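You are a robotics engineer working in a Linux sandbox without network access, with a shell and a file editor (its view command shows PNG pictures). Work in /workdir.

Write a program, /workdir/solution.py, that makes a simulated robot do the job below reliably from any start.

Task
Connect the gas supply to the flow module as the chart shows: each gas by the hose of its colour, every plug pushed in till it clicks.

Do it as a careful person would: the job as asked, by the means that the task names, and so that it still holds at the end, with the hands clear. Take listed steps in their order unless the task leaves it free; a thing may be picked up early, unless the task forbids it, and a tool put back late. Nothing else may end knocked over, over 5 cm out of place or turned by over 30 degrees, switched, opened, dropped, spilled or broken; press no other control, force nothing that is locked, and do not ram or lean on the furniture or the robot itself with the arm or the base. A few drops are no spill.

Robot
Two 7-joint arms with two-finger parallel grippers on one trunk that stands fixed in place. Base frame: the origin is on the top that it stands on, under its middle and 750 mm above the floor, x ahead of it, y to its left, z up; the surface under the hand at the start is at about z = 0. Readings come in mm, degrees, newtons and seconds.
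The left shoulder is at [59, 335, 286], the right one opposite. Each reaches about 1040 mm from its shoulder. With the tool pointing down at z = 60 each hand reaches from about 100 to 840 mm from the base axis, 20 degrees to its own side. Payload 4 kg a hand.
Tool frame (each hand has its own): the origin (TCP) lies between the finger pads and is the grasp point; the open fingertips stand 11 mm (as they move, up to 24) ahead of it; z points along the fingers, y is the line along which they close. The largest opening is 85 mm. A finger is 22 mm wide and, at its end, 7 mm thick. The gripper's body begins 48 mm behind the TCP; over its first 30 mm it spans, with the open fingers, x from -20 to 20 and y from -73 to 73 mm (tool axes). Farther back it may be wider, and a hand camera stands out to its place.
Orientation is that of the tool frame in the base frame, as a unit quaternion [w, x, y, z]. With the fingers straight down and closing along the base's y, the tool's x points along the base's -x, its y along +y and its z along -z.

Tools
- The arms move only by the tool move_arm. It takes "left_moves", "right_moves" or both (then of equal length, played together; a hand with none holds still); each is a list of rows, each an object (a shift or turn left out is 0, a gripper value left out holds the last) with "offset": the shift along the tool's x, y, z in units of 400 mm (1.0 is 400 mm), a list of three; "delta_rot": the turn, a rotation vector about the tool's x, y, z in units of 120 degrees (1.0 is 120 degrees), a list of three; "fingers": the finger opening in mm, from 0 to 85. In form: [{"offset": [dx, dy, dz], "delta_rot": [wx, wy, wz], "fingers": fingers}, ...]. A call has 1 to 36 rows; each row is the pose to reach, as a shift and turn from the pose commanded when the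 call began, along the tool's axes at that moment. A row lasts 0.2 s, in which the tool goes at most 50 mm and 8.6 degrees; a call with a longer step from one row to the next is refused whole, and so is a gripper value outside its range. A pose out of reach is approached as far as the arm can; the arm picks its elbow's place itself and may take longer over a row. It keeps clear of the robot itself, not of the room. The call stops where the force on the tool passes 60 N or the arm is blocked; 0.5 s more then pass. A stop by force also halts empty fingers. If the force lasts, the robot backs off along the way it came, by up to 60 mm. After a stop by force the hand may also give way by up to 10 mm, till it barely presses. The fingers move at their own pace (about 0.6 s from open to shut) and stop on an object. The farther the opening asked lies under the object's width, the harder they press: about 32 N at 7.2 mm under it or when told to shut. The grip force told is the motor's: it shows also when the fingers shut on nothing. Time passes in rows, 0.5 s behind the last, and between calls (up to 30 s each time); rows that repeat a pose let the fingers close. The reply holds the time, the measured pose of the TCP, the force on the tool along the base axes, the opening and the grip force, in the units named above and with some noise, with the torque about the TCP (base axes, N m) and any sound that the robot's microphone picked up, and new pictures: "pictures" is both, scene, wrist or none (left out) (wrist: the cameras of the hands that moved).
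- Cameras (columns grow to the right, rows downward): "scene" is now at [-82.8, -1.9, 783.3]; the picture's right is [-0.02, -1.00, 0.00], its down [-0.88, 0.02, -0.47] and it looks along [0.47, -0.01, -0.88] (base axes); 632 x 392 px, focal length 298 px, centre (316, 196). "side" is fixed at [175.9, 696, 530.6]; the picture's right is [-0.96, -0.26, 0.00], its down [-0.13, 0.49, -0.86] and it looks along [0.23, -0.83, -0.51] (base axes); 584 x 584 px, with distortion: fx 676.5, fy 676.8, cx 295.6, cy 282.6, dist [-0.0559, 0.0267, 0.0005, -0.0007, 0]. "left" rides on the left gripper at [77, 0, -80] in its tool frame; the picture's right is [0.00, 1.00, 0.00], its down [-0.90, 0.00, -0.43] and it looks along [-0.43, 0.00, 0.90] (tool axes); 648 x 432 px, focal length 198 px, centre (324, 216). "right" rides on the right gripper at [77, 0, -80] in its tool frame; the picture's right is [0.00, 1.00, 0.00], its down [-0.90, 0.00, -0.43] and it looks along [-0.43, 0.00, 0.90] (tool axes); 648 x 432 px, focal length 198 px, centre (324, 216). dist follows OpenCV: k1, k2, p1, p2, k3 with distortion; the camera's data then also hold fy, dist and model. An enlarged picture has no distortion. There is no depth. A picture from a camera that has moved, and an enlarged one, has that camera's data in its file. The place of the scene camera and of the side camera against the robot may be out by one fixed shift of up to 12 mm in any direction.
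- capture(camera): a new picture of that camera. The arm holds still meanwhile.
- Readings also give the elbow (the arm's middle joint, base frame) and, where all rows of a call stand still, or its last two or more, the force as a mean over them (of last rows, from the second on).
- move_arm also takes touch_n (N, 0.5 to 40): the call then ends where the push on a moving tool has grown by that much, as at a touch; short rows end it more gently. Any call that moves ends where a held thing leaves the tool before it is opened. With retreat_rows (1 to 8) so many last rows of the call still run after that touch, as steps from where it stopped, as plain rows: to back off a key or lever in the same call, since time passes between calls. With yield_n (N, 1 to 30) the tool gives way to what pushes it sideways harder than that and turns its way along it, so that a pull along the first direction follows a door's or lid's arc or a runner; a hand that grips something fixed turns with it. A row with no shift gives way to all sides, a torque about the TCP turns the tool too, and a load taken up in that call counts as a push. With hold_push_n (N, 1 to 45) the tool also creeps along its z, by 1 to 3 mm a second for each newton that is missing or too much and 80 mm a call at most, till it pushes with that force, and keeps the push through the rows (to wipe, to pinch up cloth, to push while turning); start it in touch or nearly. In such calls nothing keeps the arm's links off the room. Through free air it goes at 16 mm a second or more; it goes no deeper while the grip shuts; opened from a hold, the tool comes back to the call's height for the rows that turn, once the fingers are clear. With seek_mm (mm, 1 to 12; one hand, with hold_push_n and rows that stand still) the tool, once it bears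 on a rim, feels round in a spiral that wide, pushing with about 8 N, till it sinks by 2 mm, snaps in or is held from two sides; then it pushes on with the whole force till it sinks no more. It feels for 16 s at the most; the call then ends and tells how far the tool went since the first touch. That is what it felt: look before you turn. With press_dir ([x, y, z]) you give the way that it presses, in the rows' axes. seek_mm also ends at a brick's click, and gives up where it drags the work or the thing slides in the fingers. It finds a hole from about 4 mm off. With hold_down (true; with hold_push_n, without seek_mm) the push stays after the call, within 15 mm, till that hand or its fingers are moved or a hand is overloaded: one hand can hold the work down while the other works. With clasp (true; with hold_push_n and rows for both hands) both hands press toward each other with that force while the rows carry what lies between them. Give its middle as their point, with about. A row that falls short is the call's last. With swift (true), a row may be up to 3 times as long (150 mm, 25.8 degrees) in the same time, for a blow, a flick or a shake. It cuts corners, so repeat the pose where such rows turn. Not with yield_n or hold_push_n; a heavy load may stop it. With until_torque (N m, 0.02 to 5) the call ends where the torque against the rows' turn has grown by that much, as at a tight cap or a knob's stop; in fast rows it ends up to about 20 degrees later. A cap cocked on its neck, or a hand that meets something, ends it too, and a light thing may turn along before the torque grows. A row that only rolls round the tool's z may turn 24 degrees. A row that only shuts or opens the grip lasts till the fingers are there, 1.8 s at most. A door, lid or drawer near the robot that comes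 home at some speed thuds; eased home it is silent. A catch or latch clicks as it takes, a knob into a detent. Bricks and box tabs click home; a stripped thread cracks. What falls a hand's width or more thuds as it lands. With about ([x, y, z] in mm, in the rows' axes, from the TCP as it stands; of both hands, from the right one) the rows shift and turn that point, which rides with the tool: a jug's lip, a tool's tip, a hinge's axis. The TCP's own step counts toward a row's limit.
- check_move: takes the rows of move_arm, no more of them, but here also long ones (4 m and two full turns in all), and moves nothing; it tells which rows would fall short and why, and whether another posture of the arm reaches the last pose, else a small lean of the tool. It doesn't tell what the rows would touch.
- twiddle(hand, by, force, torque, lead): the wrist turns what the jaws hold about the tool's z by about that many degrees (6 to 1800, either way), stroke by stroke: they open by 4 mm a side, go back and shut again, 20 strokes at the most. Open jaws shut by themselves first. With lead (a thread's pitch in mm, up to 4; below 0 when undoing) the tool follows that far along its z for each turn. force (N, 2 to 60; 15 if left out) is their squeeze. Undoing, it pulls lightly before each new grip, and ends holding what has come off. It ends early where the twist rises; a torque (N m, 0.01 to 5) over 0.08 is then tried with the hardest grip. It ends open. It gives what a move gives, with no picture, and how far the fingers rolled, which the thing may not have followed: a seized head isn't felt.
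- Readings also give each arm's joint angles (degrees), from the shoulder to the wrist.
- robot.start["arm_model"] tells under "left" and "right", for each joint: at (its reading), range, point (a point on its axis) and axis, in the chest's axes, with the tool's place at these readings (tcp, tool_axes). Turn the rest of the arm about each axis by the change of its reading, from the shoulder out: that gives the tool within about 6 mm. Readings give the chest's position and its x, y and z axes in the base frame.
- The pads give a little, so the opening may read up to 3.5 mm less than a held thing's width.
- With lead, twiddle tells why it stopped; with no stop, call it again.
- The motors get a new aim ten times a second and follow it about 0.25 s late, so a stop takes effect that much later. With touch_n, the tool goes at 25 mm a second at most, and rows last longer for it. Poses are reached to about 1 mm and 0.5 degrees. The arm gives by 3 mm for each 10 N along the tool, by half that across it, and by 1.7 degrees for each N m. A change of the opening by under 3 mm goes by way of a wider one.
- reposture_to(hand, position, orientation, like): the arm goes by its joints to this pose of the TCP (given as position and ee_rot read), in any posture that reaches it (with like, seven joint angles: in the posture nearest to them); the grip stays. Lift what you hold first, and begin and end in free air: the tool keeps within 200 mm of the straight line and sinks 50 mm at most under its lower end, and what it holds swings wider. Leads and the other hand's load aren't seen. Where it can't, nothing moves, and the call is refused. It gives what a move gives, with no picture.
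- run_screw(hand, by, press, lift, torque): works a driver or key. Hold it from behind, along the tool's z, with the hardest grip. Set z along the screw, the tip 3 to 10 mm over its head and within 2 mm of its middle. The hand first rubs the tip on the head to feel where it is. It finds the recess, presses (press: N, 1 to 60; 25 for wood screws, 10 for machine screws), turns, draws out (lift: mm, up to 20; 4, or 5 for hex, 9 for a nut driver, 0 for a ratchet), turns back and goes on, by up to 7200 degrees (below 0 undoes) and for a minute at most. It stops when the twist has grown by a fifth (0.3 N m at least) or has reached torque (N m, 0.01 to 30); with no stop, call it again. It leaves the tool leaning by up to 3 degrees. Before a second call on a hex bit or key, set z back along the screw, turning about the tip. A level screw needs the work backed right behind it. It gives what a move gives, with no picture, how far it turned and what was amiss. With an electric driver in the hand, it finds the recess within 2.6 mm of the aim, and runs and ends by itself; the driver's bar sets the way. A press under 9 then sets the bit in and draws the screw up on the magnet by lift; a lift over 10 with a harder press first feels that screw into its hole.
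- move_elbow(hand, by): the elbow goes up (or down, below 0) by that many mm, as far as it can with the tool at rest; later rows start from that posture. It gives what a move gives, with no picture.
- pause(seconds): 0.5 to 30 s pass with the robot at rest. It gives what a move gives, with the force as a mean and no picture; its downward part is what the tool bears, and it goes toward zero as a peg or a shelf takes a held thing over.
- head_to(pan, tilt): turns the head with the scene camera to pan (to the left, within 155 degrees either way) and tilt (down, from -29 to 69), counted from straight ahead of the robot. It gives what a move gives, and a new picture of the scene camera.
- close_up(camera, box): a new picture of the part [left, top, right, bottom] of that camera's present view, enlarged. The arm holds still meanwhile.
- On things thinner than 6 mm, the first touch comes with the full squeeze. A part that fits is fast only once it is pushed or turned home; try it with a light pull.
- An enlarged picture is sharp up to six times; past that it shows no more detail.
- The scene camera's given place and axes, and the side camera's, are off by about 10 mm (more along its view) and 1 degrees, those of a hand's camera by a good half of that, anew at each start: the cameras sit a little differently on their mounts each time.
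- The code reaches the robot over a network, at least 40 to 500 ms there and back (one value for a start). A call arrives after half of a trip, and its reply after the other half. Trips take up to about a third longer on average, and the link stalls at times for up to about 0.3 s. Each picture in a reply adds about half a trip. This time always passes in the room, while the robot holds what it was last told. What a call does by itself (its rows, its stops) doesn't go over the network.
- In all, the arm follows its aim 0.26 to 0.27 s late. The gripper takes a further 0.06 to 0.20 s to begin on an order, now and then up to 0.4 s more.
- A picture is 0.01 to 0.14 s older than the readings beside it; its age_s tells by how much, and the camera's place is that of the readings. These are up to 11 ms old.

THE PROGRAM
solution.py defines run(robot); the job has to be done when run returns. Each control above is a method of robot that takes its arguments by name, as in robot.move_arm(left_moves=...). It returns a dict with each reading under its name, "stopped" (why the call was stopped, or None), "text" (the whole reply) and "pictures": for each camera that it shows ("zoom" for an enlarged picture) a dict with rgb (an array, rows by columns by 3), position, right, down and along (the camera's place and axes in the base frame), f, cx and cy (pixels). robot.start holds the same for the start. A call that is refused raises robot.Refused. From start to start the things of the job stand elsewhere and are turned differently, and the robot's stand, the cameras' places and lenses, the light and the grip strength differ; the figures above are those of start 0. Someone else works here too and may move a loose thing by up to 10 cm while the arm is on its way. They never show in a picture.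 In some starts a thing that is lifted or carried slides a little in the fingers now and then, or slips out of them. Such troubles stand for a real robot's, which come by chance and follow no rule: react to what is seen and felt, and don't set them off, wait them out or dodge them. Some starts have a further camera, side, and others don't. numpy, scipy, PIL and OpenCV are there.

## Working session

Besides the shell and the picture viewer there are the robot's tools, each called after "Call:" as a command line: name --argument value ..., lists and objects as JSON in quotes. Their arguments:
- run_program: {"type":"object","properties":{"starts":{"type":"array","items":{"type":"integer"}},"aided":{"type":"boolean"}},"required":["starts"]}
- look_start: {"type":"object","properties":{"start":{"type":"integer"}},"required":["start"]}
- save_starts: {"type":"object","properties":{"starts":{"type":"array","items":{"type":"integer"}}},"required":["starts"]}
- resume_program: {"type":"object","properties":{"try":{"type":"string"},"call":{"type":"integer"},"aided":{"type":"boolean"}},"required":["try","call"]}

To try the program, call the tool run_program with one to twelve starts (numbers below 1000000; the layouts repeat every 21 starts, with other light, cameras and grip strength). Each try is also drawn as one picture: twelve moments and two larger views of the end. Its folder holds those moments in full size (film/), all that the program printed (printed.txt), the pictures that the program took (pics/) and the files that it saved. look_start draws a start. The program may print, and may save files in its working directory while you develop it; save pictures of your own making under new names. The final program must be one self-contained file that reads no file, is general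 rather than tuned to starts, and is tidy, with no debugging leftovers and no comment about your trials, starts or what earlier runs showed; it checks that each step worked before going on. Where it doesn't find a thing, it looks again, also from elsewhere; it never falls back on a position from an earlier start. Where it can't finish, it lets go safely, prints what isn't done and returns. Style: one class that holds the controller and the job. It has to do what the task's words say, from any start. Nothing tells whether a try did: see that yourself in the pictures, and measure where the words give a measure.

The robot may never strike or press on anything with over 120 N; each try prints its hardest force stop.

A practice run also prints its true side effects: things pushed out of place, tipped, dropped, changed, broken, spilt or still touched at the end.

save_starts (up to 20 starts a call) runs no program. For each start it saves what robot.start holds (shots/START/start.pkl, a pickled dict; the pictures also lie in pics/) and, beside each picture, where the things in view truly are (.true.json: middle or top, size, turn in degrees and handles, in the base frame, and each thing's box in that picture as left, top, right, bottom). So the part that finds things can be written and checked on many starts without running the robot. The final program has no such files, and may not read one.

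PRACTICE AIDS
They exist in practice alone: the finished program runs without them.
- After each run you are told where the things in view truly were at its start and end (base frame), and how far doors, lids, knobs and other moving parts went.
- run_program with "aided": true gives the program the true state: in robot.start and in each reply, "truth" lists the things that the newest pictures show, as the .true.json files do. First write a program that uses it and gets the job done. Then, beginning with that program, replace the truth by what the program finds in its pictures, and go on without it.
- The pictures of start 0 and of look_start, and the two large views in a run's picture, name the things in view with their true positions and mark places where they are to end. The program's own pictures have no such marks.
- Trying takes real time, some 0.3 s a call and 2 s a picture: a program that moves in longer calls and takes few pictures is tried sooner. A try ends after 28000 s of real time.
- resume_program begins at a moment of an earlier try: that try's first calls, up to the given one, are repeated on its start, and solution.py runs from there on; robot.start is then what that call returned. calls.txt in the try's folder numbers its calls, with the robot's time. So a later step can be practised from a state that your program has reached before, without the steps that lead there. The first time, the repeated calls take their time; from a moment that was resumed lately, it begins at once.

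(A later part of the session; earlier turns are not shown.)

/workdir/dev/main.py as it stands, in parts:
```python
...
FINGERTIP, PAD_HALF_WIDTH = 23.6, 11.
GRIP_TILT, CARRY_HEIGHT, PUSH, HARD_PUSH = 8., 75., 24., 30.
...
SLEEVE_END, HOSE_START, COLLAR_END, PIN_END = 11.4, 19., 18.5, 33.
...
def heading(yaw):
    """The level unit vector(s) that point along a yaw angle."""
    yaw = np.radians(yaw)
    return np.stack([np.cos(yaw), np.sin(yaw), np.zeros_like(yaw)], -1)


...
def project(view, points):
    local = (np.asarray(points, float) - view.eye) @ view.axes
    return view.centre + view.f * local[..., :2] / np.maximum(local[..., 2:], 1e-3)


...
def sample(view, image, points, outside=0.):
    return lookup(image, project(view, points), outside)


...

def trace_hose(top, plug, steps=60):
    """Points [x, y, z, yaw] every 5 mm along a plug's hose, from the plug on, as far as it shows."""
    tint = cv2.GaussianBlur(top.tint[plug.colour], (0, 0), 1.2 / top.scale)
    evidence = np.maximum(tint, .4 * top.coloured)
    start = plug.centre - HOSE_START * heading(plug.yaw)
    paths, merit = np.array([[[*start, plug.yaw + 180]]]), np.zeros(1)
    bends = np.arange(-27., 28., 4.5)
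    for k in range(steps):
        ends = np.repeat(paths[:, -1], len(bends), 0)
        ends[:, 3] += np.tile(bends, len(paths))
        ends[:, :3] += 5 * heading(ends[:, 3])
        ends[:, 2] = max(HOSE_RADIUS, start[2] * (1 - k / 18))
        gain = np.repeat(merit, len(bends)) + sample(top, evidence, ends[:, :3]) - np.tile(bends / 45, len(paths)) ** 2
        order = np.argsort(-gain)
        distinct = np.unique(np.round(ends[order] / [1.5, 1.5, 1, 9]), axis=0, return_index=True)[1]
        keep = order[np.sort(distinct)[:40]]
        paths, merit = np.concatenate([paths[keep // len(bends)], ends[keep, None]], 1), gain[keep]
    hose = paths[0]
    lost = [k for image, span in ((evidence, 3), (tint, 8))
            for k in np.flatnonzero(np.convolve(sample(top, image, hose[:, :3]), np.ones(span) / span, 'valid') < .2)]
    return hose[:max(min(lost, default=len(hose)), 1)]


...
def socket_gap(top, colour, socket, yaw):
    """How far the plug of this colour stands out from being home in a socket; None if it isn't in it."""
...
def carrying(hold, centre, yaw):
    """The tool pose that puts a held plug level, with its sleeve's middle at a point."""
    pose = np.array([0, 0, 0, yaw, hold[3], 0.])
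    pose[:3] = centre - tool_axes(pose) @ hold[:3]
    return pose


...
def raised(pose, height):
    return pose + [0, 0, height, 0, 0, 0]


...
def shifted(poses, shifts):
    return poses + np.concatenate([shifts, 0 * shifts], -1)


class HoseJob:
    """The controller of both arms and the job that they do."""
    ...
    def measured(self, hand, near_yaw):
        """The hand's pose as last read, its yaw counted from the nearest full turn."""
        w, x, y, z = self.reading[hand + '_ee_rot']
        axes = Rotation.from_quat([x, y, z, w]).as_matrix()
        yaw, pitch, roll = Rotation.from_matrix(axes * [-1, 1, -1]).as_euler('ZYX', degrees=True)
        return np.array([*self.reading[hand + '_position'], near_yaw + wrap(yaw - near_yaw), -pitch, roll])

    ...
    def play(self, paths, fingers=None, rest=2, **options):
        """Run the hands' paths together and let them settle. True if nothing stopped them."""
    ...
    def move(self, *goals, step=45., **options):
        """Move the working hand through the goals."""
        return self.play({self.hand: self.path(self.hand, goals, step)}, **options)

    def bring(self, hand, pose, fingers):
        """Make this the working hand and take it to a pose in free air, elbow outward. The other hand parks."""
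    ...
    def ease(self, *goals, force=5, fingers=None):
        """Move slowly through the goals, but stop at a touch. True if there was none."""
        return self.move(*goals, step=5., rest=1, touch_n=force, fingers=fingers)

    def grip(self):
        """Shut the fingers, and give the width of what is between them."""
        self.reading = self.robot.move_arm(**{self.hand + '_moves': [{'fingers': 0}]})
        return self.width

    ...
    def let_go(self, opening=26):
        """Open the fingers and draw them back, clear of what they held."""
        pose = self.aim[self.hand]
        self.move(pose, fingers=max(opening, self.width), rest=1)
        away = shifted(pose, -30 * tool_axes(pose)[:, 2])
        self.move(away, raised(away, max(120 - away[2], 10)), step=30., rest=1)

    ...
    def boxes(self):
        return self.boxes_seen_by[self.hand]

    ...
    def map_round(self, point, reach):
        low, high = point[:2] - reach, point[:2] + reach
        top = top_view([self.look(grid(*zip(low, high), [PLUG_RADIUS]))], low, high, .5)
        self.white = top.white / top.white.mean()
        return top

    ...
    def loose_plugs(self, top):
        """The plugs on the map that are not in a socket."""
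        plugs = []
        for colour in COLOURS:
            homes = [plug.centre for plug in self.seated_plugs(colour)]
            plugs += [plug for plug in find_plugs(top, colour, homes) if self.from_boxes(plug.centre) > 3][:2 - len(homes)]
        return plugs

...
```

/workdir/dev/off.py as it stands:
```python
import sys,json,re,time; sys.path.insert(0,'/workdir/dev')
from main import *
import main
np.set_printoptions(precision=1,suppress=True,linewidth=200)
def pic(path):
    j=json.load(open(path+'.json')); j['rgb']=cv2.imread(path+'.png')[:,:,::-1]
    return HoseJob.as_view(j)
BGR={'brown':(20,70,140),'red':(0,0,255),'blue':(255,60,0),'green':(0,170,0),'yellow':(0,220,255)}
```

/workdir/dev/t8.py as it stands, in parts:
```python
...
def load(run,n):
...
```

```bash
cd /workdir/dev; cat > exp2.py <<'EOF'

def run(robot):
    np.set_printoptions(precision=1, suppress=True, linewidth=200)
    r = robot.move_arm(right_moves=[{}], left_moves=[{}], pictures='both')
    robot.start = r
    j = HoseJob(robot)
    j.hand = 'right'
    j.fix['right'] = np.array([2.2, 2.1, -9.3, -.3, .1, -.3])
    j.boxes_seen_by['right'] = np.array([[423.8, 103.4, 39.6, -.1], [424., -226.4, 39.4, .1]])
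    j.gas = {(k // 5, k % 5): c for k, c in enumerate(['brown', 'red', 'blue', 'green', 'yellow', 'blue', 'brown', 'yellow', 'red', 'green'])}
    for socket in ((0, 3), (1, 1)):
        colour = j.gas[socket]; place, yaw = j.socket(socket)
        def truth(tag):
            r = robot.capture(camera='right')
            print(tag, [(t['centre'], t['tilt']) for t in r['truth'] if t['name'] == colour + ' hose plug' and abs(t['centre'][1] - place[1]) < 20], j.reading['right_ft_force'], j.reading.get('heard'), j.measured('right', 0)[[0, 2, 4]], j.width)
        box = j.boxes[socket[0]]
        def gap():
            j.bring('right', np.array([*(box[:3] - 55 * heading(box[3]) + [0, 0, 130]), box[3], 0., 0.]), 85)
            top = j.map_round(box[:3] - 30 * heading(box[3]), np.array([65, 150]))
            return socket_gap(top, colour, place, yaw)
        g = gap(); truth(f'gap {g}')
        hold = np.array([0, 0, FINGERTIP - 4.5, GRIP_TILT])
        pose = carrying(hold, place - (COLLAR_END + g) * heading(yaw), yaw)
        j.move(raised(pose, 60), raised(pose, 15), fingers=28, step=30., rest=0)
        j.ease(pose); j.grip(); truth('gripped'); pose = j.measured('right', 0); j.aim['right'] = pose
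        def step(d):
            global_pose = shifted(j.aim['right'], d * heading(yaw))
            j.play({'right': [global_pose]}, rest=3); j.aim['right'] = global_pose; truth(f'd {d}')
            return j.reading['right_ft_force'][0]
        for d in (-1.5, -1.5): step(d)
        for k in range(14):
            if step(2) < -22: break
        for k in range(14):
            if step(-2.5) > 5: break
        step(2.5)
        j.let_go(); truth('let go')
        g = gap(); truth(f'gap {g}')
EOF
cat main.py exp2.py > ../solution.py
```

```text
(no output)
```

Call:
resume_program --try "019_start28" --call 529 --aided true

```text
start 28: the program crashed; ended at 950 s after 5 calls; force stops 0; side effects: none; picture: runs/020_start28/film.png
truly, at the start (base frame, mm): brown hose middle [188.0, -352.0, 4.0]; brown hose plug middle [238.0, -198.0, 7.0], turned -29.0 degrees; brown hose plug middle [270.0, -210.0, 7.0], turned -29.0 degrees; red hose middle [333.0, 178.0, 3.0]; red hose plug middle [333.0, 14.0, 7.0], turned -173.0 degrees; red hose plug middle [373.0, 19.0, 7.0], turned 7.0 degrees; blue hose middle [249.0, -274.0, 3.0]; blue hose plug middle [316.0, -123.0, 7.0], turned -16.0 degrees; blue hose plug middle [351.0, -148.0, 7.0], turned 154.0 degrees; green hose middle [147.0, 56.0, 3.0]; green hose plug middle [167.0, -107.0, 7.0], turned 14.0 degrees; green hose plug middle [205.0, -97.0, 7.0], turned -167.0 degrees; yellow hose middle [52.0, 128.0, 3.0]; yellow hose plug middle [118.0, -22.0, 7.0], turned -149.0 degrees; yellow hose plug middle [153.0, -1.0, 7.0], turned -149.0 degrees
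truly, at the end (base frame, mm): brown hose middle [311.0, -334.0, 5.0]; brown hose plug middle [225.0, -189.0, 7.0], turned 27.0 degrees; brown hose plug middle [262.0, -192.0, 10.0], turned -83.0 degrees; red hose middle [297.0, -62.0, 20.0]; red hose plug middle [413.0, -271.0, 40.0], turned 115.0 degrees; red hose plug middle [413.0, 151.0, 40.0], turned 101.0 degrees; blue hose middle [290.0, -77.0, 14.0]; blue hose plug middle [413.0, 105.0, 40.0], turned 79.0 degrees; blue hose plug middle [413.0, -133.0, 40.0], turned -87.0 degrees; green hose middle [280.0, -144.0, 19.0]; green hose plug middle [375.0, -10.0, 10.0], turned -91.0 degrees; green hose plug middle [410.0, -317.0, 40.0], turned -92.0 degrees; yellow hose middle [231.0, 60.0, 7.0]; yellow hose plug middle [67.0, -67.0, 7.0], turned -48.0 degrees; yellow hose plug middle [412.0, 13.0, 39.0], turned 154.0 degrees; folded blue lab t-shirt middle [134.0, 568.0, 29.0], turned -89.0 degrees
gap None [] [0.0, 0.2, 0.7] None [368.4 169.   -0. ] 85.3
Traceback (most recent call last):
  File "solution.py", line 1195, in run
    pose = carrying(hold, place - (COLLAR_END + g) * heading(yaw), yaw)
                                   ~~~~~~~~~~~^~~
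TypeError: unsupported operand type(s) for +: 'float' and 'NoneType'
```

```bash
cd /workdir/dev; cat > exp3.py <<'EOF'

def run(robot):
    np.set_printoptions(precision=1, suppress=True, linewidth=200)
    r = robot.move_arm(right_moves=[{}], left_moves=[{}], pictures='both')
    robot.start = r
    j = HoseJob(robot)
    j.hand = 'right'
    j.fix['right'] = np.array([2.4, .2, -7.7, 0, .3, .4])
    j.boxes_seen_by['right'] = np.array([[423.9, 153.5, 40.3, 0], [423.9, -176.4, 40.3, 0]])
    socket, colour = (0, 1), 'red'; place, yaw = j.socket(socket)
    def truth(tag):
        r = robot.capture(camera='right')
        print(tag, [(t['centre'][0], t['centre'][2], t['tilt']) for t in r['truth'] if t['name'] == colour + ' hose plug' and abs(t['centre'][1] - place[1]) < 20], j.reading['right_ft_force'], j.reading.get('heard'), r.get('heard'), j.measured('right', 0)[[0, 2, 4]], j.width)
    box = j.boxes[socket[0]]
    def gap():
        j.bring('right', np.array([*(box[:3] - 55 * heading(box[3]) + [0, 0, 130]), box[3], 0., 0.]), 85)
        top = j.map_round(box[:3] - 30 * heading(box[3]), np.array([65, 150]))
        return socket_gap(top, colour, place, yaw)
    def take():
        g = gap(); truth(f'gap {g}')
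        hold = np.array([0, 0, FINGERTIP - 4.5, GRIP_TILT])
        pose = carrying(hold, place - (COLLAR_END + g) * heading(yaw), yaw)
        j.move(raised(pose, 60), raised(pose, 15), fingers=28, step=30., rest=0)
        j.ease(pose); j.grip(); truth('gripped'); j.aim['right'] = j.measured('right', 0)
    def step(d):
        p = shifted(j.aim['right'], d * heading(yaw))
        j.play({'right': [p]}, rest=3); j.aim['right'] = p; truth(f'd {d}')
        return j.reading['right_ft_force'][0]
    take(); x0 = j.measured('right', 0)[0]
    for k in range(12):
        step(-2)
        if j.measured('right', 0)[0] < x0 - 5: break
    j.let_go(); truth('let go')
    take()
    for k in range(16):
        if step(2) < -22: break
    for k in range(10):
        if step(-3) > 4: break
    step(3)
    j.let_go(); truth('let go')
    g = gap(); truth(f'gap {g}')
EOF
cat main.py exp3.py > ../solution.py
```

```text
(no output)
```

Call:
resume_program --try "016_start17" --call 98 --aided true

```text
start 17: the program crashed; ended at 221 s after 26 calls; force stops 0; side effects: none; picture: runs/021_start17/film.png
truly, at the start (base frame, mm): brown hose middle [246.0, -262.0, 5.0]; brown hose plug middle [162.0, -123.0, 7.0], turned 15.0 degrees; brown hose plug middle [203.0, -102.0, 7.0], turned -152.0 degrees; red hose middle [389.0, 246.0, 3.0]; red hose plug middle [354.0, 85.0, 7.0], turned 175.0 degrees; red hose plug middle [394.0, 82.0, 7.0], turned -5.0 degrees; blue hose middle [271.0, -178.0, 3.0]; blue hose plug middle [333.0, -25.0, 7.0], turned 150.0 degrees; blue hose plug middle [367.0, -47.0, 7.0], turned 152.0 degrees; green hose middle [289.0, 240.0, 3.0]; green hose plug middle [260.0, 79.0, 7.0], turned -3.0 degrees; green hose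 plug middle [299.0, 77.0, 7.0], turned 175.0 degrees; yellow hose middle [145.0, 144.0, 3.0]; yellow hose plug middle [135.0, -20.0, 7.0], turned -177.0 degrees; yellow hose plug middle [175.0, -17.0, 7.0], turned -177.0 degrees; green banded collection tube middle [396.0, -565.0, 48.0], turned -90.0 degrees
truly, at the end (base frame, mm): brown hose middle [246.0, -262.0, 5.0]; brown hose plug middle [162.0, -123.0, 7.0], turned 15.0 degrees; brown hose plug middle [203.0, -102.0, 7.0], turned -152.0 degrees; red hose middle [238.0, 202.0, 3.0]; red hose plug middle [360.0, 71.0, 7.0], turned -137.0 degrees; red hose plug middle [399.0, 197.0, 7.0], turned -90.0 degrees; blue hose middle [271.0, -178.0, 3.0]; blue hose plug middle [333.0, -25.0, 7.0], turned 150.0 degrees; blue hose plug middle [367.0, -47.0, 7.0], turned 152.0 degrees; green hose middle [217.0, 139.0, 3.0]; green hose plug middle [313.0, 2.0, 7.0], turned 31.0 degrees; green hose plug middle [353.0, 55.0, 7.0], turned 39.0 degrees; yellow hose middle [13.0, -83.0, 3.0]; yellow hose plug middle [-25.0, -292.0, 7.0], turned -176.0 degrees; yellow hose plug middle [191.0, -132.0, 7.0], turned -138.0 degrees; folded blue lab t-shirt middle [133.0, 618.0, 29.0], turned -89.0 degrees
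gap 1.600000000000004 [(411.0, 41.0, 89)] [0.4, 0.0, 0.1] None None [368.5 170.4   0.1] 85.4
gripped [(412.0, 41.0, 89)] [0.5, 2.2, -0.2] None None [401.1  59.8   8.1] 14.1
d -2 [(412.0, 40.0, 89)] [1.3, 3.0, 1.5] None None [401.1  59.8   8.3] 14.1
d -2 [(411.0, 40.0, 89)] [4.9, 4.5, 0.4] None None [401.   59.7   8.4] 14.1
d -2 [(411.0, 40.0, 89)] [7.4, 6.8, -0.2] None None [401.   59.7   8.4] 14.1
d -2 [(410.0, 40.0, 89)] [9.9, 8.5, -0.4] None None [399.4  59.7   8.5] 14.1
d -2 [(401.0, 41.0, 88)] [0.2, 2.3, 0.6] pop None [390.6  60.3   7.9] 14.1
let go [(399.0, 7.0, 90)] [0.0, -0.2, 0.3] None None [385.7 120.9   7.9] 25.3
gap None [(399.0, 7.0, 90)] [0.1, -0.7, 0.3] None None [368.3 170.2   0.1] 85.0
Traceback (most recent call last):
  File "solution.py", line 1206, in run
    take()
    ~~~~^^
  File "solution.py", line 1194, in take
    pose = carrying(hold, place - (COLLAR_END + g) * heading(yaw), yaw)
                                   ~~~~~~~~~~~^~~
TypeError: unsupported operand type(s) for +: 'float' and 'NoneType'
```

```bash
cd /workdir/dev; python - <<'EOF'
s=open('exp3.py').read()
a=s.index("    take(); x0")
s=s[:a]+'''    take(); x0 = j.measured('right', 0)[0]
    for k in range(12):
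        step(-2 if k < 3 else -1)
        if j.measured('right', 0)[0] < x0 - 5: break
    for k in range(20):
        if step(2) < -22: break
    print('second cycle')
    for k in range(10):
        if step(-3) > 4: break
    x0 = j.measured('right', 0)[0]
    j.move(shifted(j.aim['right'], -.01 * heading(yaw)), rest=1)
    for k in range(12):
        step(-1)
        if j.measured('right', 0)[0] < x0 - 2.5: break
    for k in range(20):
        if step(2) < -16: break
    j.let_go(); truth('let go')
    g = gap(); truth(f'gap {g}')
'''
open('exp3.py','w').write(s)
EOF
cat main.py exp3.py > ../solution.py
```

```text
(no output)
```

Call:
resume_program --try "016_start17" --call 98 --aided true

```text
start 17: the program ran to its end; ended at 318 s after 117 calls; force stops 0; side effects: none; picture: runs/022_start17/film.png
truly, at the start (base frame, mm): brown hose middle [246.0, -262.0, 5.0]; brown hose plug middle [162.0, -123.0, 7.0], turned 15.0 degrees; brown hose plug middle [203.0, -102.0, 7.0], turned -152.0 degrees; red hose middle [389.0, 246.0, 3.0]; red hose plug middle [354.0, 85.0, 7.0], turned 175.0 degrees; red hose plug middle [394.0, 82.0, 7.0], turned -5.0 degrees; blue hose middle [271.0, -178.0, 3.0]; blue hose plug middle [333.0, -25.0, 7.0], turned 150.0 degrees; blue hose plug middle [367.0, -47.0, 7.0], turned 152.0 degrees; green hose middle [289.0, 240.0, 3.0]; green hose plug middle [260.0, 79.0, 7.0], turned -3.0 degrees; green hose plug middle [299.0, 77.0, 7.0], turned 175.0 degrees; yellow hose middle [145.0, 144.0, 3.0]; yellow hose plug middle [135.0, -20.0, 7.0], turned -177.0 degrees; yellow hose plug middle [175.0, -17.0, 7.0], turned -177.0 degrees; green banded collection tube middle [396.0, -565.0, 48.0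], turned -90.0 degrees
truly, at the end (base frame, mm): brown hose middle [246.0, -262.0, 5.0]; brown hose plug middle [162.0, -123.0, 7.0], turned 15.0 degrees; brown hose plug middle [203.0, -102.0, 7.0], turned -152.0 degrees; red hose middle [245.0, 201.0, 9.0]; red hose plug middle [360.0, 71.0, 7.0], turned -137.0 degrees; red hose plug middle [413.0, 201.0, 40.0], turned 89.0 degrees; blue hose middle [271.0, -178.0, 3.0]; blue hose plug middle [333.0, -25.0, 7.0], turned 150.0 degrees; blue hose plug middle [367.0, -47.0, 7.0], turned 152.0 degrees; green hose middle [217.0, 139.0, 3.0]; green hose plug middle [313.0, 2.0, 7.0], turned 31.0 degrees; green hose plug middle [352.0, 55.0, 7.0], turned 39.0 degrees; yellow hose middle [13.0, -83.0, 3.0]; yellow hose plug middle [191.0, -132.0, 7.0], turned -138.0 degrees; folded blue lab t-shirt middle [133.0, 618.0, 29.0], turned -89.0 degrees; folded blue lab t-shirt middle [140.0, 621.0, 9.0], turned -91.0 degrees
2 [(413.0, 41.0, 88)] [-19.3, -3.7, 5.8] None None [402.3  59.4   7.5] 13.6
d 2 [(413.0, 41.0, 88)] [-21.0, -5.1, 5.9] None None [402.4  59.3   7.2] 13.6
d 2 [(413.0, 41.0, 88)] [-21.4, -3.6, 5.0] None None [402.5  59.4   7.1] 13.6
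d 2 [(413.0, 40.0, 89)] [-24.2, -5.0, 5.9] None None [402.9  59.1   6.9] 13.6
second cycle
d -3 [(413.0, 40.0, 89)] [-22.4, -3.2, 4.7] None None [402.9  58.9   7. ] 13.6
d -3 [(413.0, 40.0, 90)] [-19.2, -3.3, 6.0] None None [402.9  58.7   7.3] 13.6
d -3 [(413.0, 40.0, 90)] [-14.6, -1.9, 3.4] None None [402.8  58.6   7.5] 13.6
d -3 [(413.0, 40.0, 90)] [-10.4, -0.8, 3.2] None None [402.8  58.4   7.7] 13.6
d -3 [(413.0, 40.0, 90)] [-6.8, 0.9, 1.6] None None [402.7  58.3   7.8] 13.6
d -3 [(413.0, 40.0, 90)] [-2.6, 2.0, 0.2] None None [402.6  58.2   8. ] 13.6
d -3 [(413.0, 40.0, 91)] [1.6, 4.7, -0.3] None None [402.6  58.2   8.1] 13.6
d -3 [(413.0, 40.0, 91)] [7.1, 6.6, 0.9] None None [402.4  58.    8.5] 13.6
d -1 [(413.0, 40.0, 91)] [6.8, 5.5, 0.6] None None [402.3  58.    8.7] 13.6
d -1 [(413.0, 40.0, 91)] [7.7, 6.6, 0.4] None None [402.3  57.9   8.7] 13.6
d -1 [(413.0, 40.0, 91)] [9.0, 6.9, 0.4] None None [402.3  57.9   8.8] 13.8
d -1 [(412.0, 40.0, 91)] [10.1, 6.6, -0.1] None None [401.8  58.1   8.8] 13.8
d -1 [(411.0, 40.0, 91)] [9.6, 6.8, 0.2] None None [400.3  58.1   8.8] 13.8
d -1 [(410.0, 40.0, 91)] [9.6, 6.4, 0.0] None None [399.5  58.    8.7] 13.8
d 2 [(410.0, 40.0, 91)] [8.5, 6.5, 0.4] None None [399.5  58.1   8.6] 13.8
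d 2 [(410.0, 40.0, 91)] [5.2, 6.6, 0.0] None None [399.5  58.2   8.5] 13.8
d 2 [(410.0, 40.0, 91)] [3.3, 5.3, -0.7] None None [399.5  58.2   8.4] 13.8
d 2 [(410.0, 40.0, 90)] [0.2, 2.8, -0.3] None None [399.6  58.3   8.3] 13.8
d 2 [(410.0, 40.0, 90)] [-2.5, 3.1, 0.1] None None [399.6  58.3   8.1] 13.8
d 2 [(410.0, 40.0, 90)] [-5.7, 1.6, 1.6] None None [399.7  58.4   8. ] 13.8
d 2 [(410.0, 40.0, 90)] [-8.0, 0.2, 3.1] None None [399.7  58.5   7.9] 13.8
d 2 [(411.0, 40.0, 90)] [-10.1, 0.0, 3.0] None None [400.9  58.6   7.9] 13.8
d 2 [(413.0, 40.0, 90)] [-9.7, -0.8, 4.5] None None [402.6  58.4   7.8] 13.5
d 2 [(413.0, 40.0, 90)] [-12.7, -2.0, 4.1] None None [402.7  58.4   7.7] 13.5
d 2 [(413.0, 40.0, 90)] [-13.4, -2.0, 3.5] None None [402.8  58.5   7.5] 13.5
d 2 [(413.0, 40.0, 90)] [-17.7, -4.6, 6.3] None None [402.8  58.5   7.5] 13.5
let go [(413.0, 40.0, 90)] [-0.9, 0.3, -0.5] None None [411.3  90.2   6.2] 26.4
gap 0.20000000000000284 [(413.0, 40.0, 90)] [-0.8, -0.6, -0.8] None None [368.6 169.6  -0.6] 85.1
```

```bash
cd /workdir/runs; head -28 022_start17/printed.txt | cut -c1-110; grep -h "heard pop\|heard [a-z]*,\|pop" */log.txt | cut -c1-200 | head; grep -ho "heard [^{]*{" 01[4-9]*/log.txt | sort | uniq -c
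```

```text
gap 1.600000000000004 [(411.0, 41.0, 89)] [0.1, 0.1, -0.3] None None [368.6 170.5   0.1] 85.4
gripped [(412.0, 40.0, 89)] [0.3, 2.5, 0.3] None None [400.8  59.3   8.4] 14.1
d -2 [(412.0, 40.0, 89)] [2.3, 4.1, -0.5] None None [400.8  59.2   8.5] 14.1
d -2 [(412.0, 40.0, 89)] [3.5, 5.0, 0.4] None None [400.7  59.1   8.6] 14.1
d -2 [(411.0, 40.0, 89)] [6.4, 6.0, -0.2] None None [400.7  59.    8.8] 14.1
d -1 [(411.0, 40.0, 89)] [10.1, 6.4, 0.1] None None [400.6  59.    8.9] 14.1
d -1 [(411.0, 40.0, 89)] [10.2, 6.2, 0.3] None None [400.2  58.9   8.9] 14.1
d -1 [(410.0, 40.0, 89)] [9.7, 7.4, 0.7] None None [399.   59.1   8.9] 14.1
d -1 [(410.0, 40.0, 89)] [9.8, 7.2, 1.5] None None [398.8  59.1   8.9] 14.1
d -1 [(401.0, 41.0, 89)] [-0.5, 2.1, -0.5] pop None [390.3  59.2   8.4] 14.1
d 2 [(401.0, 41.0, 89)] [-2.6, 2.8, -0.7] None None [390.4  59.2   8.3] 14.1
d 2 [(402.0, 41.0, 89)] [-2.6, 1.5, 1.4] None None [391.8  59.3   8.3] 14.1
d 2 [(403.0, 41.0, 89)] [-4.9, 1.6, 2.4] None None [392.5  59.5   8.1] 14.1
d 2 [(406.0, 41.0, 89)] [-3.3, 2.5, 0.2] None None [395.2  59.2   8.1] 14.1
d 2 [(406.0, 41.0, 88)] [-4.6, 2.8, 0.5] None None [395.7  59.3   8.1] 13.6
d 2 [(407.0, 41.0, 88)] [-6.3, 0.2, 2.4] None None [396.3  59.4   8. ] 13.6
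d 2 [(408.0, 41.0, 88)] [-8.9, -0.7, 2.4] None None [397.2  59.6   7.8] 13.6
d 2 [(408.0, 41.0, 88)] [-10.2, 0.0, 2.4] None None [397.7  59.6   7.8] 13.6
d 2 [(409.0, 41.0, 88)] [-13.0, -1.1, 4.1] None None [398.3  59.6   7.7] 13.6
d 2 [(413.0, 41.0, 88)] [-11.1, -1.3, 4.8] snap None [402.2  59.3   7.8] 13.6
d 2 [(413.0, 41.0, 88)] [-12.9, -2.0, 2.6] None None [402.2  59.3   7.7] 13.6
d 2 [(413.0, 41.0, 88)] [-15.3, -3.0, 3.8] None None [402.3  59.4   7.5] 13.6
d 2 [(413.0, 41.0, 88)] [-19.3, -3.7, 5.8] None None [402.3  59.4   7.5] 13.6
d 2 [(413.0, 41.0, 88)] [-21.0, -5.1, 5.9] None None [402.4  59.3   7.2] 13.6
d 2 [(413.0, 41.0, 88)] [-21.4, -3.6, 5.0] None None [402.5  59.4   7.1] 13.6
d 2 [(413.0, 40.0, 89)] [-24.2, -5.0, 5.9] None None [402.9  59.1   6.9] 13.6
second cycle
d -3 [(413.0, 40.0, 89)] [-22.4, -3.2, 4.7] None None [402.9  58.9   7. ] 13.6
[614]    play ok None heard pop {'right': array([ 2.5, -0.5,  0.4, -0. ,  0. ,  0.1])} {'right': [-0.6, -0.5, 0.0]}
[479]    play STOP None heard pop {'left': array([ 13.3, -66.9,   5.7,  15.6,  -0.3,  -0. ])} {'left': [-0.1, 0.1, 0.6]}
[924]    play STOP None heard pop, pop, pop {'left': array([11.6, 10.1, -0.2, -0.2, -1.2, -1.1])} {'left': [16.3, 14.1, 1.4]}
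[930]    play STOP None heard pop {'left': array([-12.1,  -8.4,   0.9,   0.1,   1.7,   1.4])} {'left': [-0.1, -0.1, -0.2]}
[1272]    play STOP None heard pop {'left': array([17.4,  2.1,  2.2,  0.3,  2.1,  1.4])} {'left': [32.0, 3.8, 1.0]}
[1273]    play STOP None heard pop {'left': array([-15.9,  -3.4,  -0.2,  -0.2,  -2.4,  -1.5])} {'left': [0.2, -0.4, 0.6]}
[1446]    play STOP None heard pop {'right': array([23.1, 21.7,  8.1, -1.7,  2.7,  2.6])} {'right': [29.1, 32.5, 0.7]}
[1449]    play STOP None heard pop {'right': array([-19.3, -20. ,  -5.9,   1.5,  -2.3,  -3. ])} {'right': [0.0, 0.5, -0.4]}
    191 heard None {
    238 heard snap {
```

```bash
cd /workdir/dev; python mm.py 019_start23 21 23 25 29 32 36 40 42; cat t8.py; cat mm.py
```

```text
# planner on saved survey maps: t8.py RUNNAME n n ...
from off import *
import pickle,glob
exec(open('dbg.py').read().replace("open('log.txt', 'w', buffering=1)","sys.stdout").replace("f'd{_N[0]:03d}","f'/tmp/d{_N[0]:03d}"))
def load(run,n):
    im,eye,p0,boxes,seated,gas,hand=pickle.load(open(f'../runs/{run}/top{n:03d}.pkl','rb'))
    image=im.astype(np.float32)/100+.005; high=p0[:2]+.5; scale=1.
    xs=p0[0]-np.arange(im.shape[0]); ys=p0[1]-np.arange(im.shape[1])
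    light=np.log(image.mean(2)+.1); fine=light-cv2.GaussianBlur(light,(0,0),3)
    top=SimpleNamespace(image=image,eye=eye,scale=1.,points=grid(xs,ys,[7.]).reshape(len(xs),len(ys),3),axes=np.array([[0.,-1,0],[-1,0,0],[0,0,-1]]),f=eye[2]-7,centre=(high-eye[:2])[::-1],tint=tints(cv2.GaussianBlur(image,(0,0),.6)),glint=np.clip(cv2.GaussianBlur(np.abs(fine),(0,0),1.2)/.2,0,1))
    top.coloured=sum(top.tint.values())
    class R: start=pickle.load(open(f'/workdir/shots/0/start.pkl','rb'))
    j=HoseJob(R); j.hand=hand; j.boxes_seen_by={h:boxes for h in HANDS}; j.seated=seated; j.gas=gas
    return j,top
if __name__=='__main__':
  ims=[]
  for a in sys.argv[1:]:
    if not a.isdigit(): run=a; continue
    j,top=load(run,int(a)); plugs=j.loose_plugs(top); t=time.time(); g=j.next_grip(top,plugs+(j.hidden_plugs(top,plugs) if not plugs else [])); print(run,a,round(time.time()-t,1),g and g.pinch and round(g.drag.cost,1))
    im=_map(top,plugs,g)
    if g and g.pinch:
        h=trace_hose(top,g.plug); k=np.linalg.norm(h[:,:3]-g.place,axis=1).argmin(); c=trailed(np.vstack([h[k::-3,:3],g.plug.centre]),g.drag.end[None,:3])[:,0]
        cv2.polylines(im,[project(top,c).astype(np.int32)],False,(0,0,0),1); cv2.circle(im,project(top,c[-1]).astype(int),7,(0,0,0),1)
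    im=cv2.resize(im[:486,150:-150],(533,350),interpolation=cv2.INTER_AREA); cv2.putText(im,run.split('start')[-1]+':'+a,(4,342),0,.5,(255,0,255),2); ims.append(im)
  while len(ims)%3: ims.append(ims[0]*0)
  cv2.imwrite('/tmp/a.png',np.vstack([np.hstack(ims[i:i+3]) for i in range(0,len(ims),3)]))
import sys,cv2,glob,numpy as np
ims=[]; W=int(sys.argv[1][2:]) if sys.argv[1].startswith('-w') else 400; H=W*350//530; cols=1600//W
for n in sys.argv[1+sys.argv[1].startswith('-w'):]:
    if not n.isdigit(): run=n if '/' in n else '../runs/'+n; continue
    f=glob.glob(f'{run}/d{int(n):03d}_*')[0]; im=cv2.imread(f)
    if 'map' in f: im=im[:,150:-150]
    k=min(W/im.shape[1],H/im.shape[0]); im=cv2.resize(im,None,fx=k,fy=k,interpolation=cv2.INTER_AREA)[:H,:W]
    o=np.zeros((H,W,3),np.uint8); o[:im.shape[0],:im.shape[1]]=im
    cv2.putText(o,run.split('start')[-1]+':'+n,(4,H-8),0,.5,(255,0,255),2); ims.append(o)
while len(ims)%cols: ims.append(ims[0]*0)
cv2.imwrite('/tmp/a.png',np.vstack([np.hstack(ims[i:i+cols]) for i in range(0,len(ims),cols)]))
```

View /tmp/a.png

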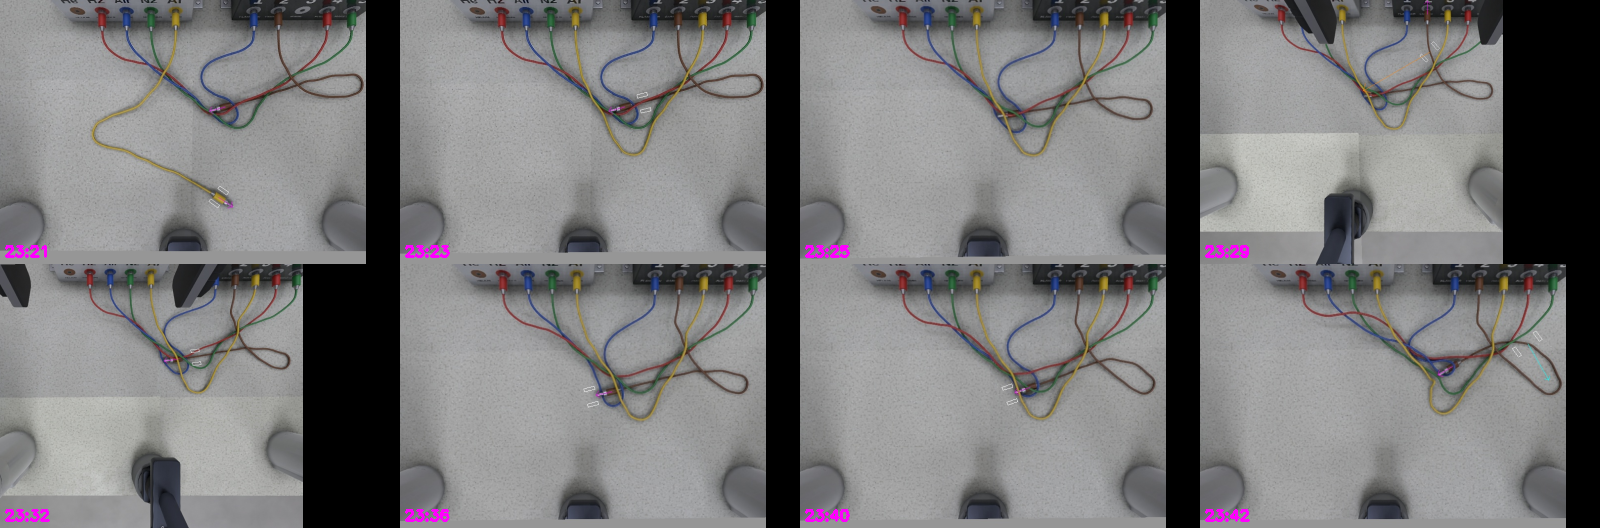

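```bash
cd /workdir/dev; cat off.py | head -20; cat > t10.py <<'EOF'
# compare traces on all saved maps
from t8 import *
import inspect as I
src=I.getsource(trace_hose)
new=src[:src.index("    lost = [")].replace('def trace_hose','def trace2')+'''    lost = [k for image, span in ((evidence, 3), (tint, SPAN))
            for k in np.flatnonzero(np.convolve(sample(top, image, hose[:, :3]), np.ones(span) / span, 'valid') < THR / span)]
    shown = np.flatnonzero(sample(top, tint, hose[:min(lost, default=len(hose)) + 3, :3]) > .4)
    return hose[:max(shown, default=0) + 1]
'''
SPAN,THR=20,.6
exec(new)
ims=[]
for run in sorted(glob.glob('../runs/01[569]_start*')):
    run=run.split('/')[-1]
    for f in sorted(glob.glob(f'../runs/{run}/top*.pkl')):
        n=int(f[-7:-4]); j,top=load(run,n)
        if len(j.seated)<5: continue
        for p in j.loose_plugs(top):
            a,b=trace_hose(top,p),trace2(top,p)
            if len(b)>len(a)+6:
                print(run,n,p.colour,len(a),len(b),flush=True)
                im=np.clip(top.image[:,:,::-1]*170,0,255).astype(np.uint8).copy()
                for q in project(top,b[:,:3]).astype(int): cv2.circle(im,q,1,(255,0,255),-1)
                cv2.circle(im,project(top,a[-1,:3]).astype(int),6,(255,255,0),1); cv2.circle(im,project(top,p.centre).astype(int),10,(255,255,255),1)
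                c=project(top,b[:,:3].mean(0)).astype(int); im=cv2.getRectSubPix(im,(320,260),(float(c[0]),float(c[1])))
                cv2.putText(im,run.split('start')[-1]+f':{n} {p.colour}',(4,252),0,.5,(255,0,255),2); ims.append(im)
pickle.dump(ims,open('/tmp/ims.pkl','wb'))
EOF
timeout 570 python t10.py | tr '\n' ';'
```

```text
import sys,json,re,time; sys.path.insert(0,'/workdir/dev')
from main import *
import main
np.set_printoptions(precision=1,suppress=True,linewidth=200)
def pic(path):
    j=json.load(open(path+'.json')); j['rgb']=cv2.imread(path+'.png')[:,:,::-1]
    return HoseJob.as_view(j)
BGR={'brown':(20,70,140),'red':(0,0,255),'blue':(255,60,0),'green':(0,170,0),'yellow':(0,220,255)}
015_start21 35 blue 16 61;015_start27 27 blue 28 61;015_start27 29 blue 28 61;015_start29 21 brown 44 61;015_start29 27 brown 30 60;015_start29 29 brown 30 60;015_start29 33 brown 17 61;015_start29 35 brown 14 61;015_start29 37 brown 10 61;015_start29 39 brown 11 61;015_start29 41 brown 5 35;015_start9 21 yellow 12 61;016_start13 27 yellow 13 61;016_start15 15 yellow 14 61;016_start15 23 yellow 41 61;016_start18 19 yellow 27 61;016_start18 21 yellow 20 61;016_start22 25 green 13 61;019_start23 15 brown 23 61;019_start23 17 brown 1 61;019_start23 19 brown 1 61;019_start23 21 brown 1 61;019_start23 23 brown 1 61;019_start26 19 red 11 61;019_start26 21 brown 31 61;019_start26 21 green 5 61;019_start32 27 brown 3 61;
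```

```bash
cd /workdir/dev; python -c "
import pickle,cv2,numpy as np
ims=pickle.load(open('/tmp/ims.pkl','rb')); ims=[ims[k] for k in (0,1,3,4,6,8,10,11,12,13,14,15,16,17,18,20,22,23,25,26)]
cv2.imwrite('/tmp/a.png',np.vstack([np.hstack(ims[i:i+5]) for i in range(0,20,5)]))"
```

```text
(no output)
```

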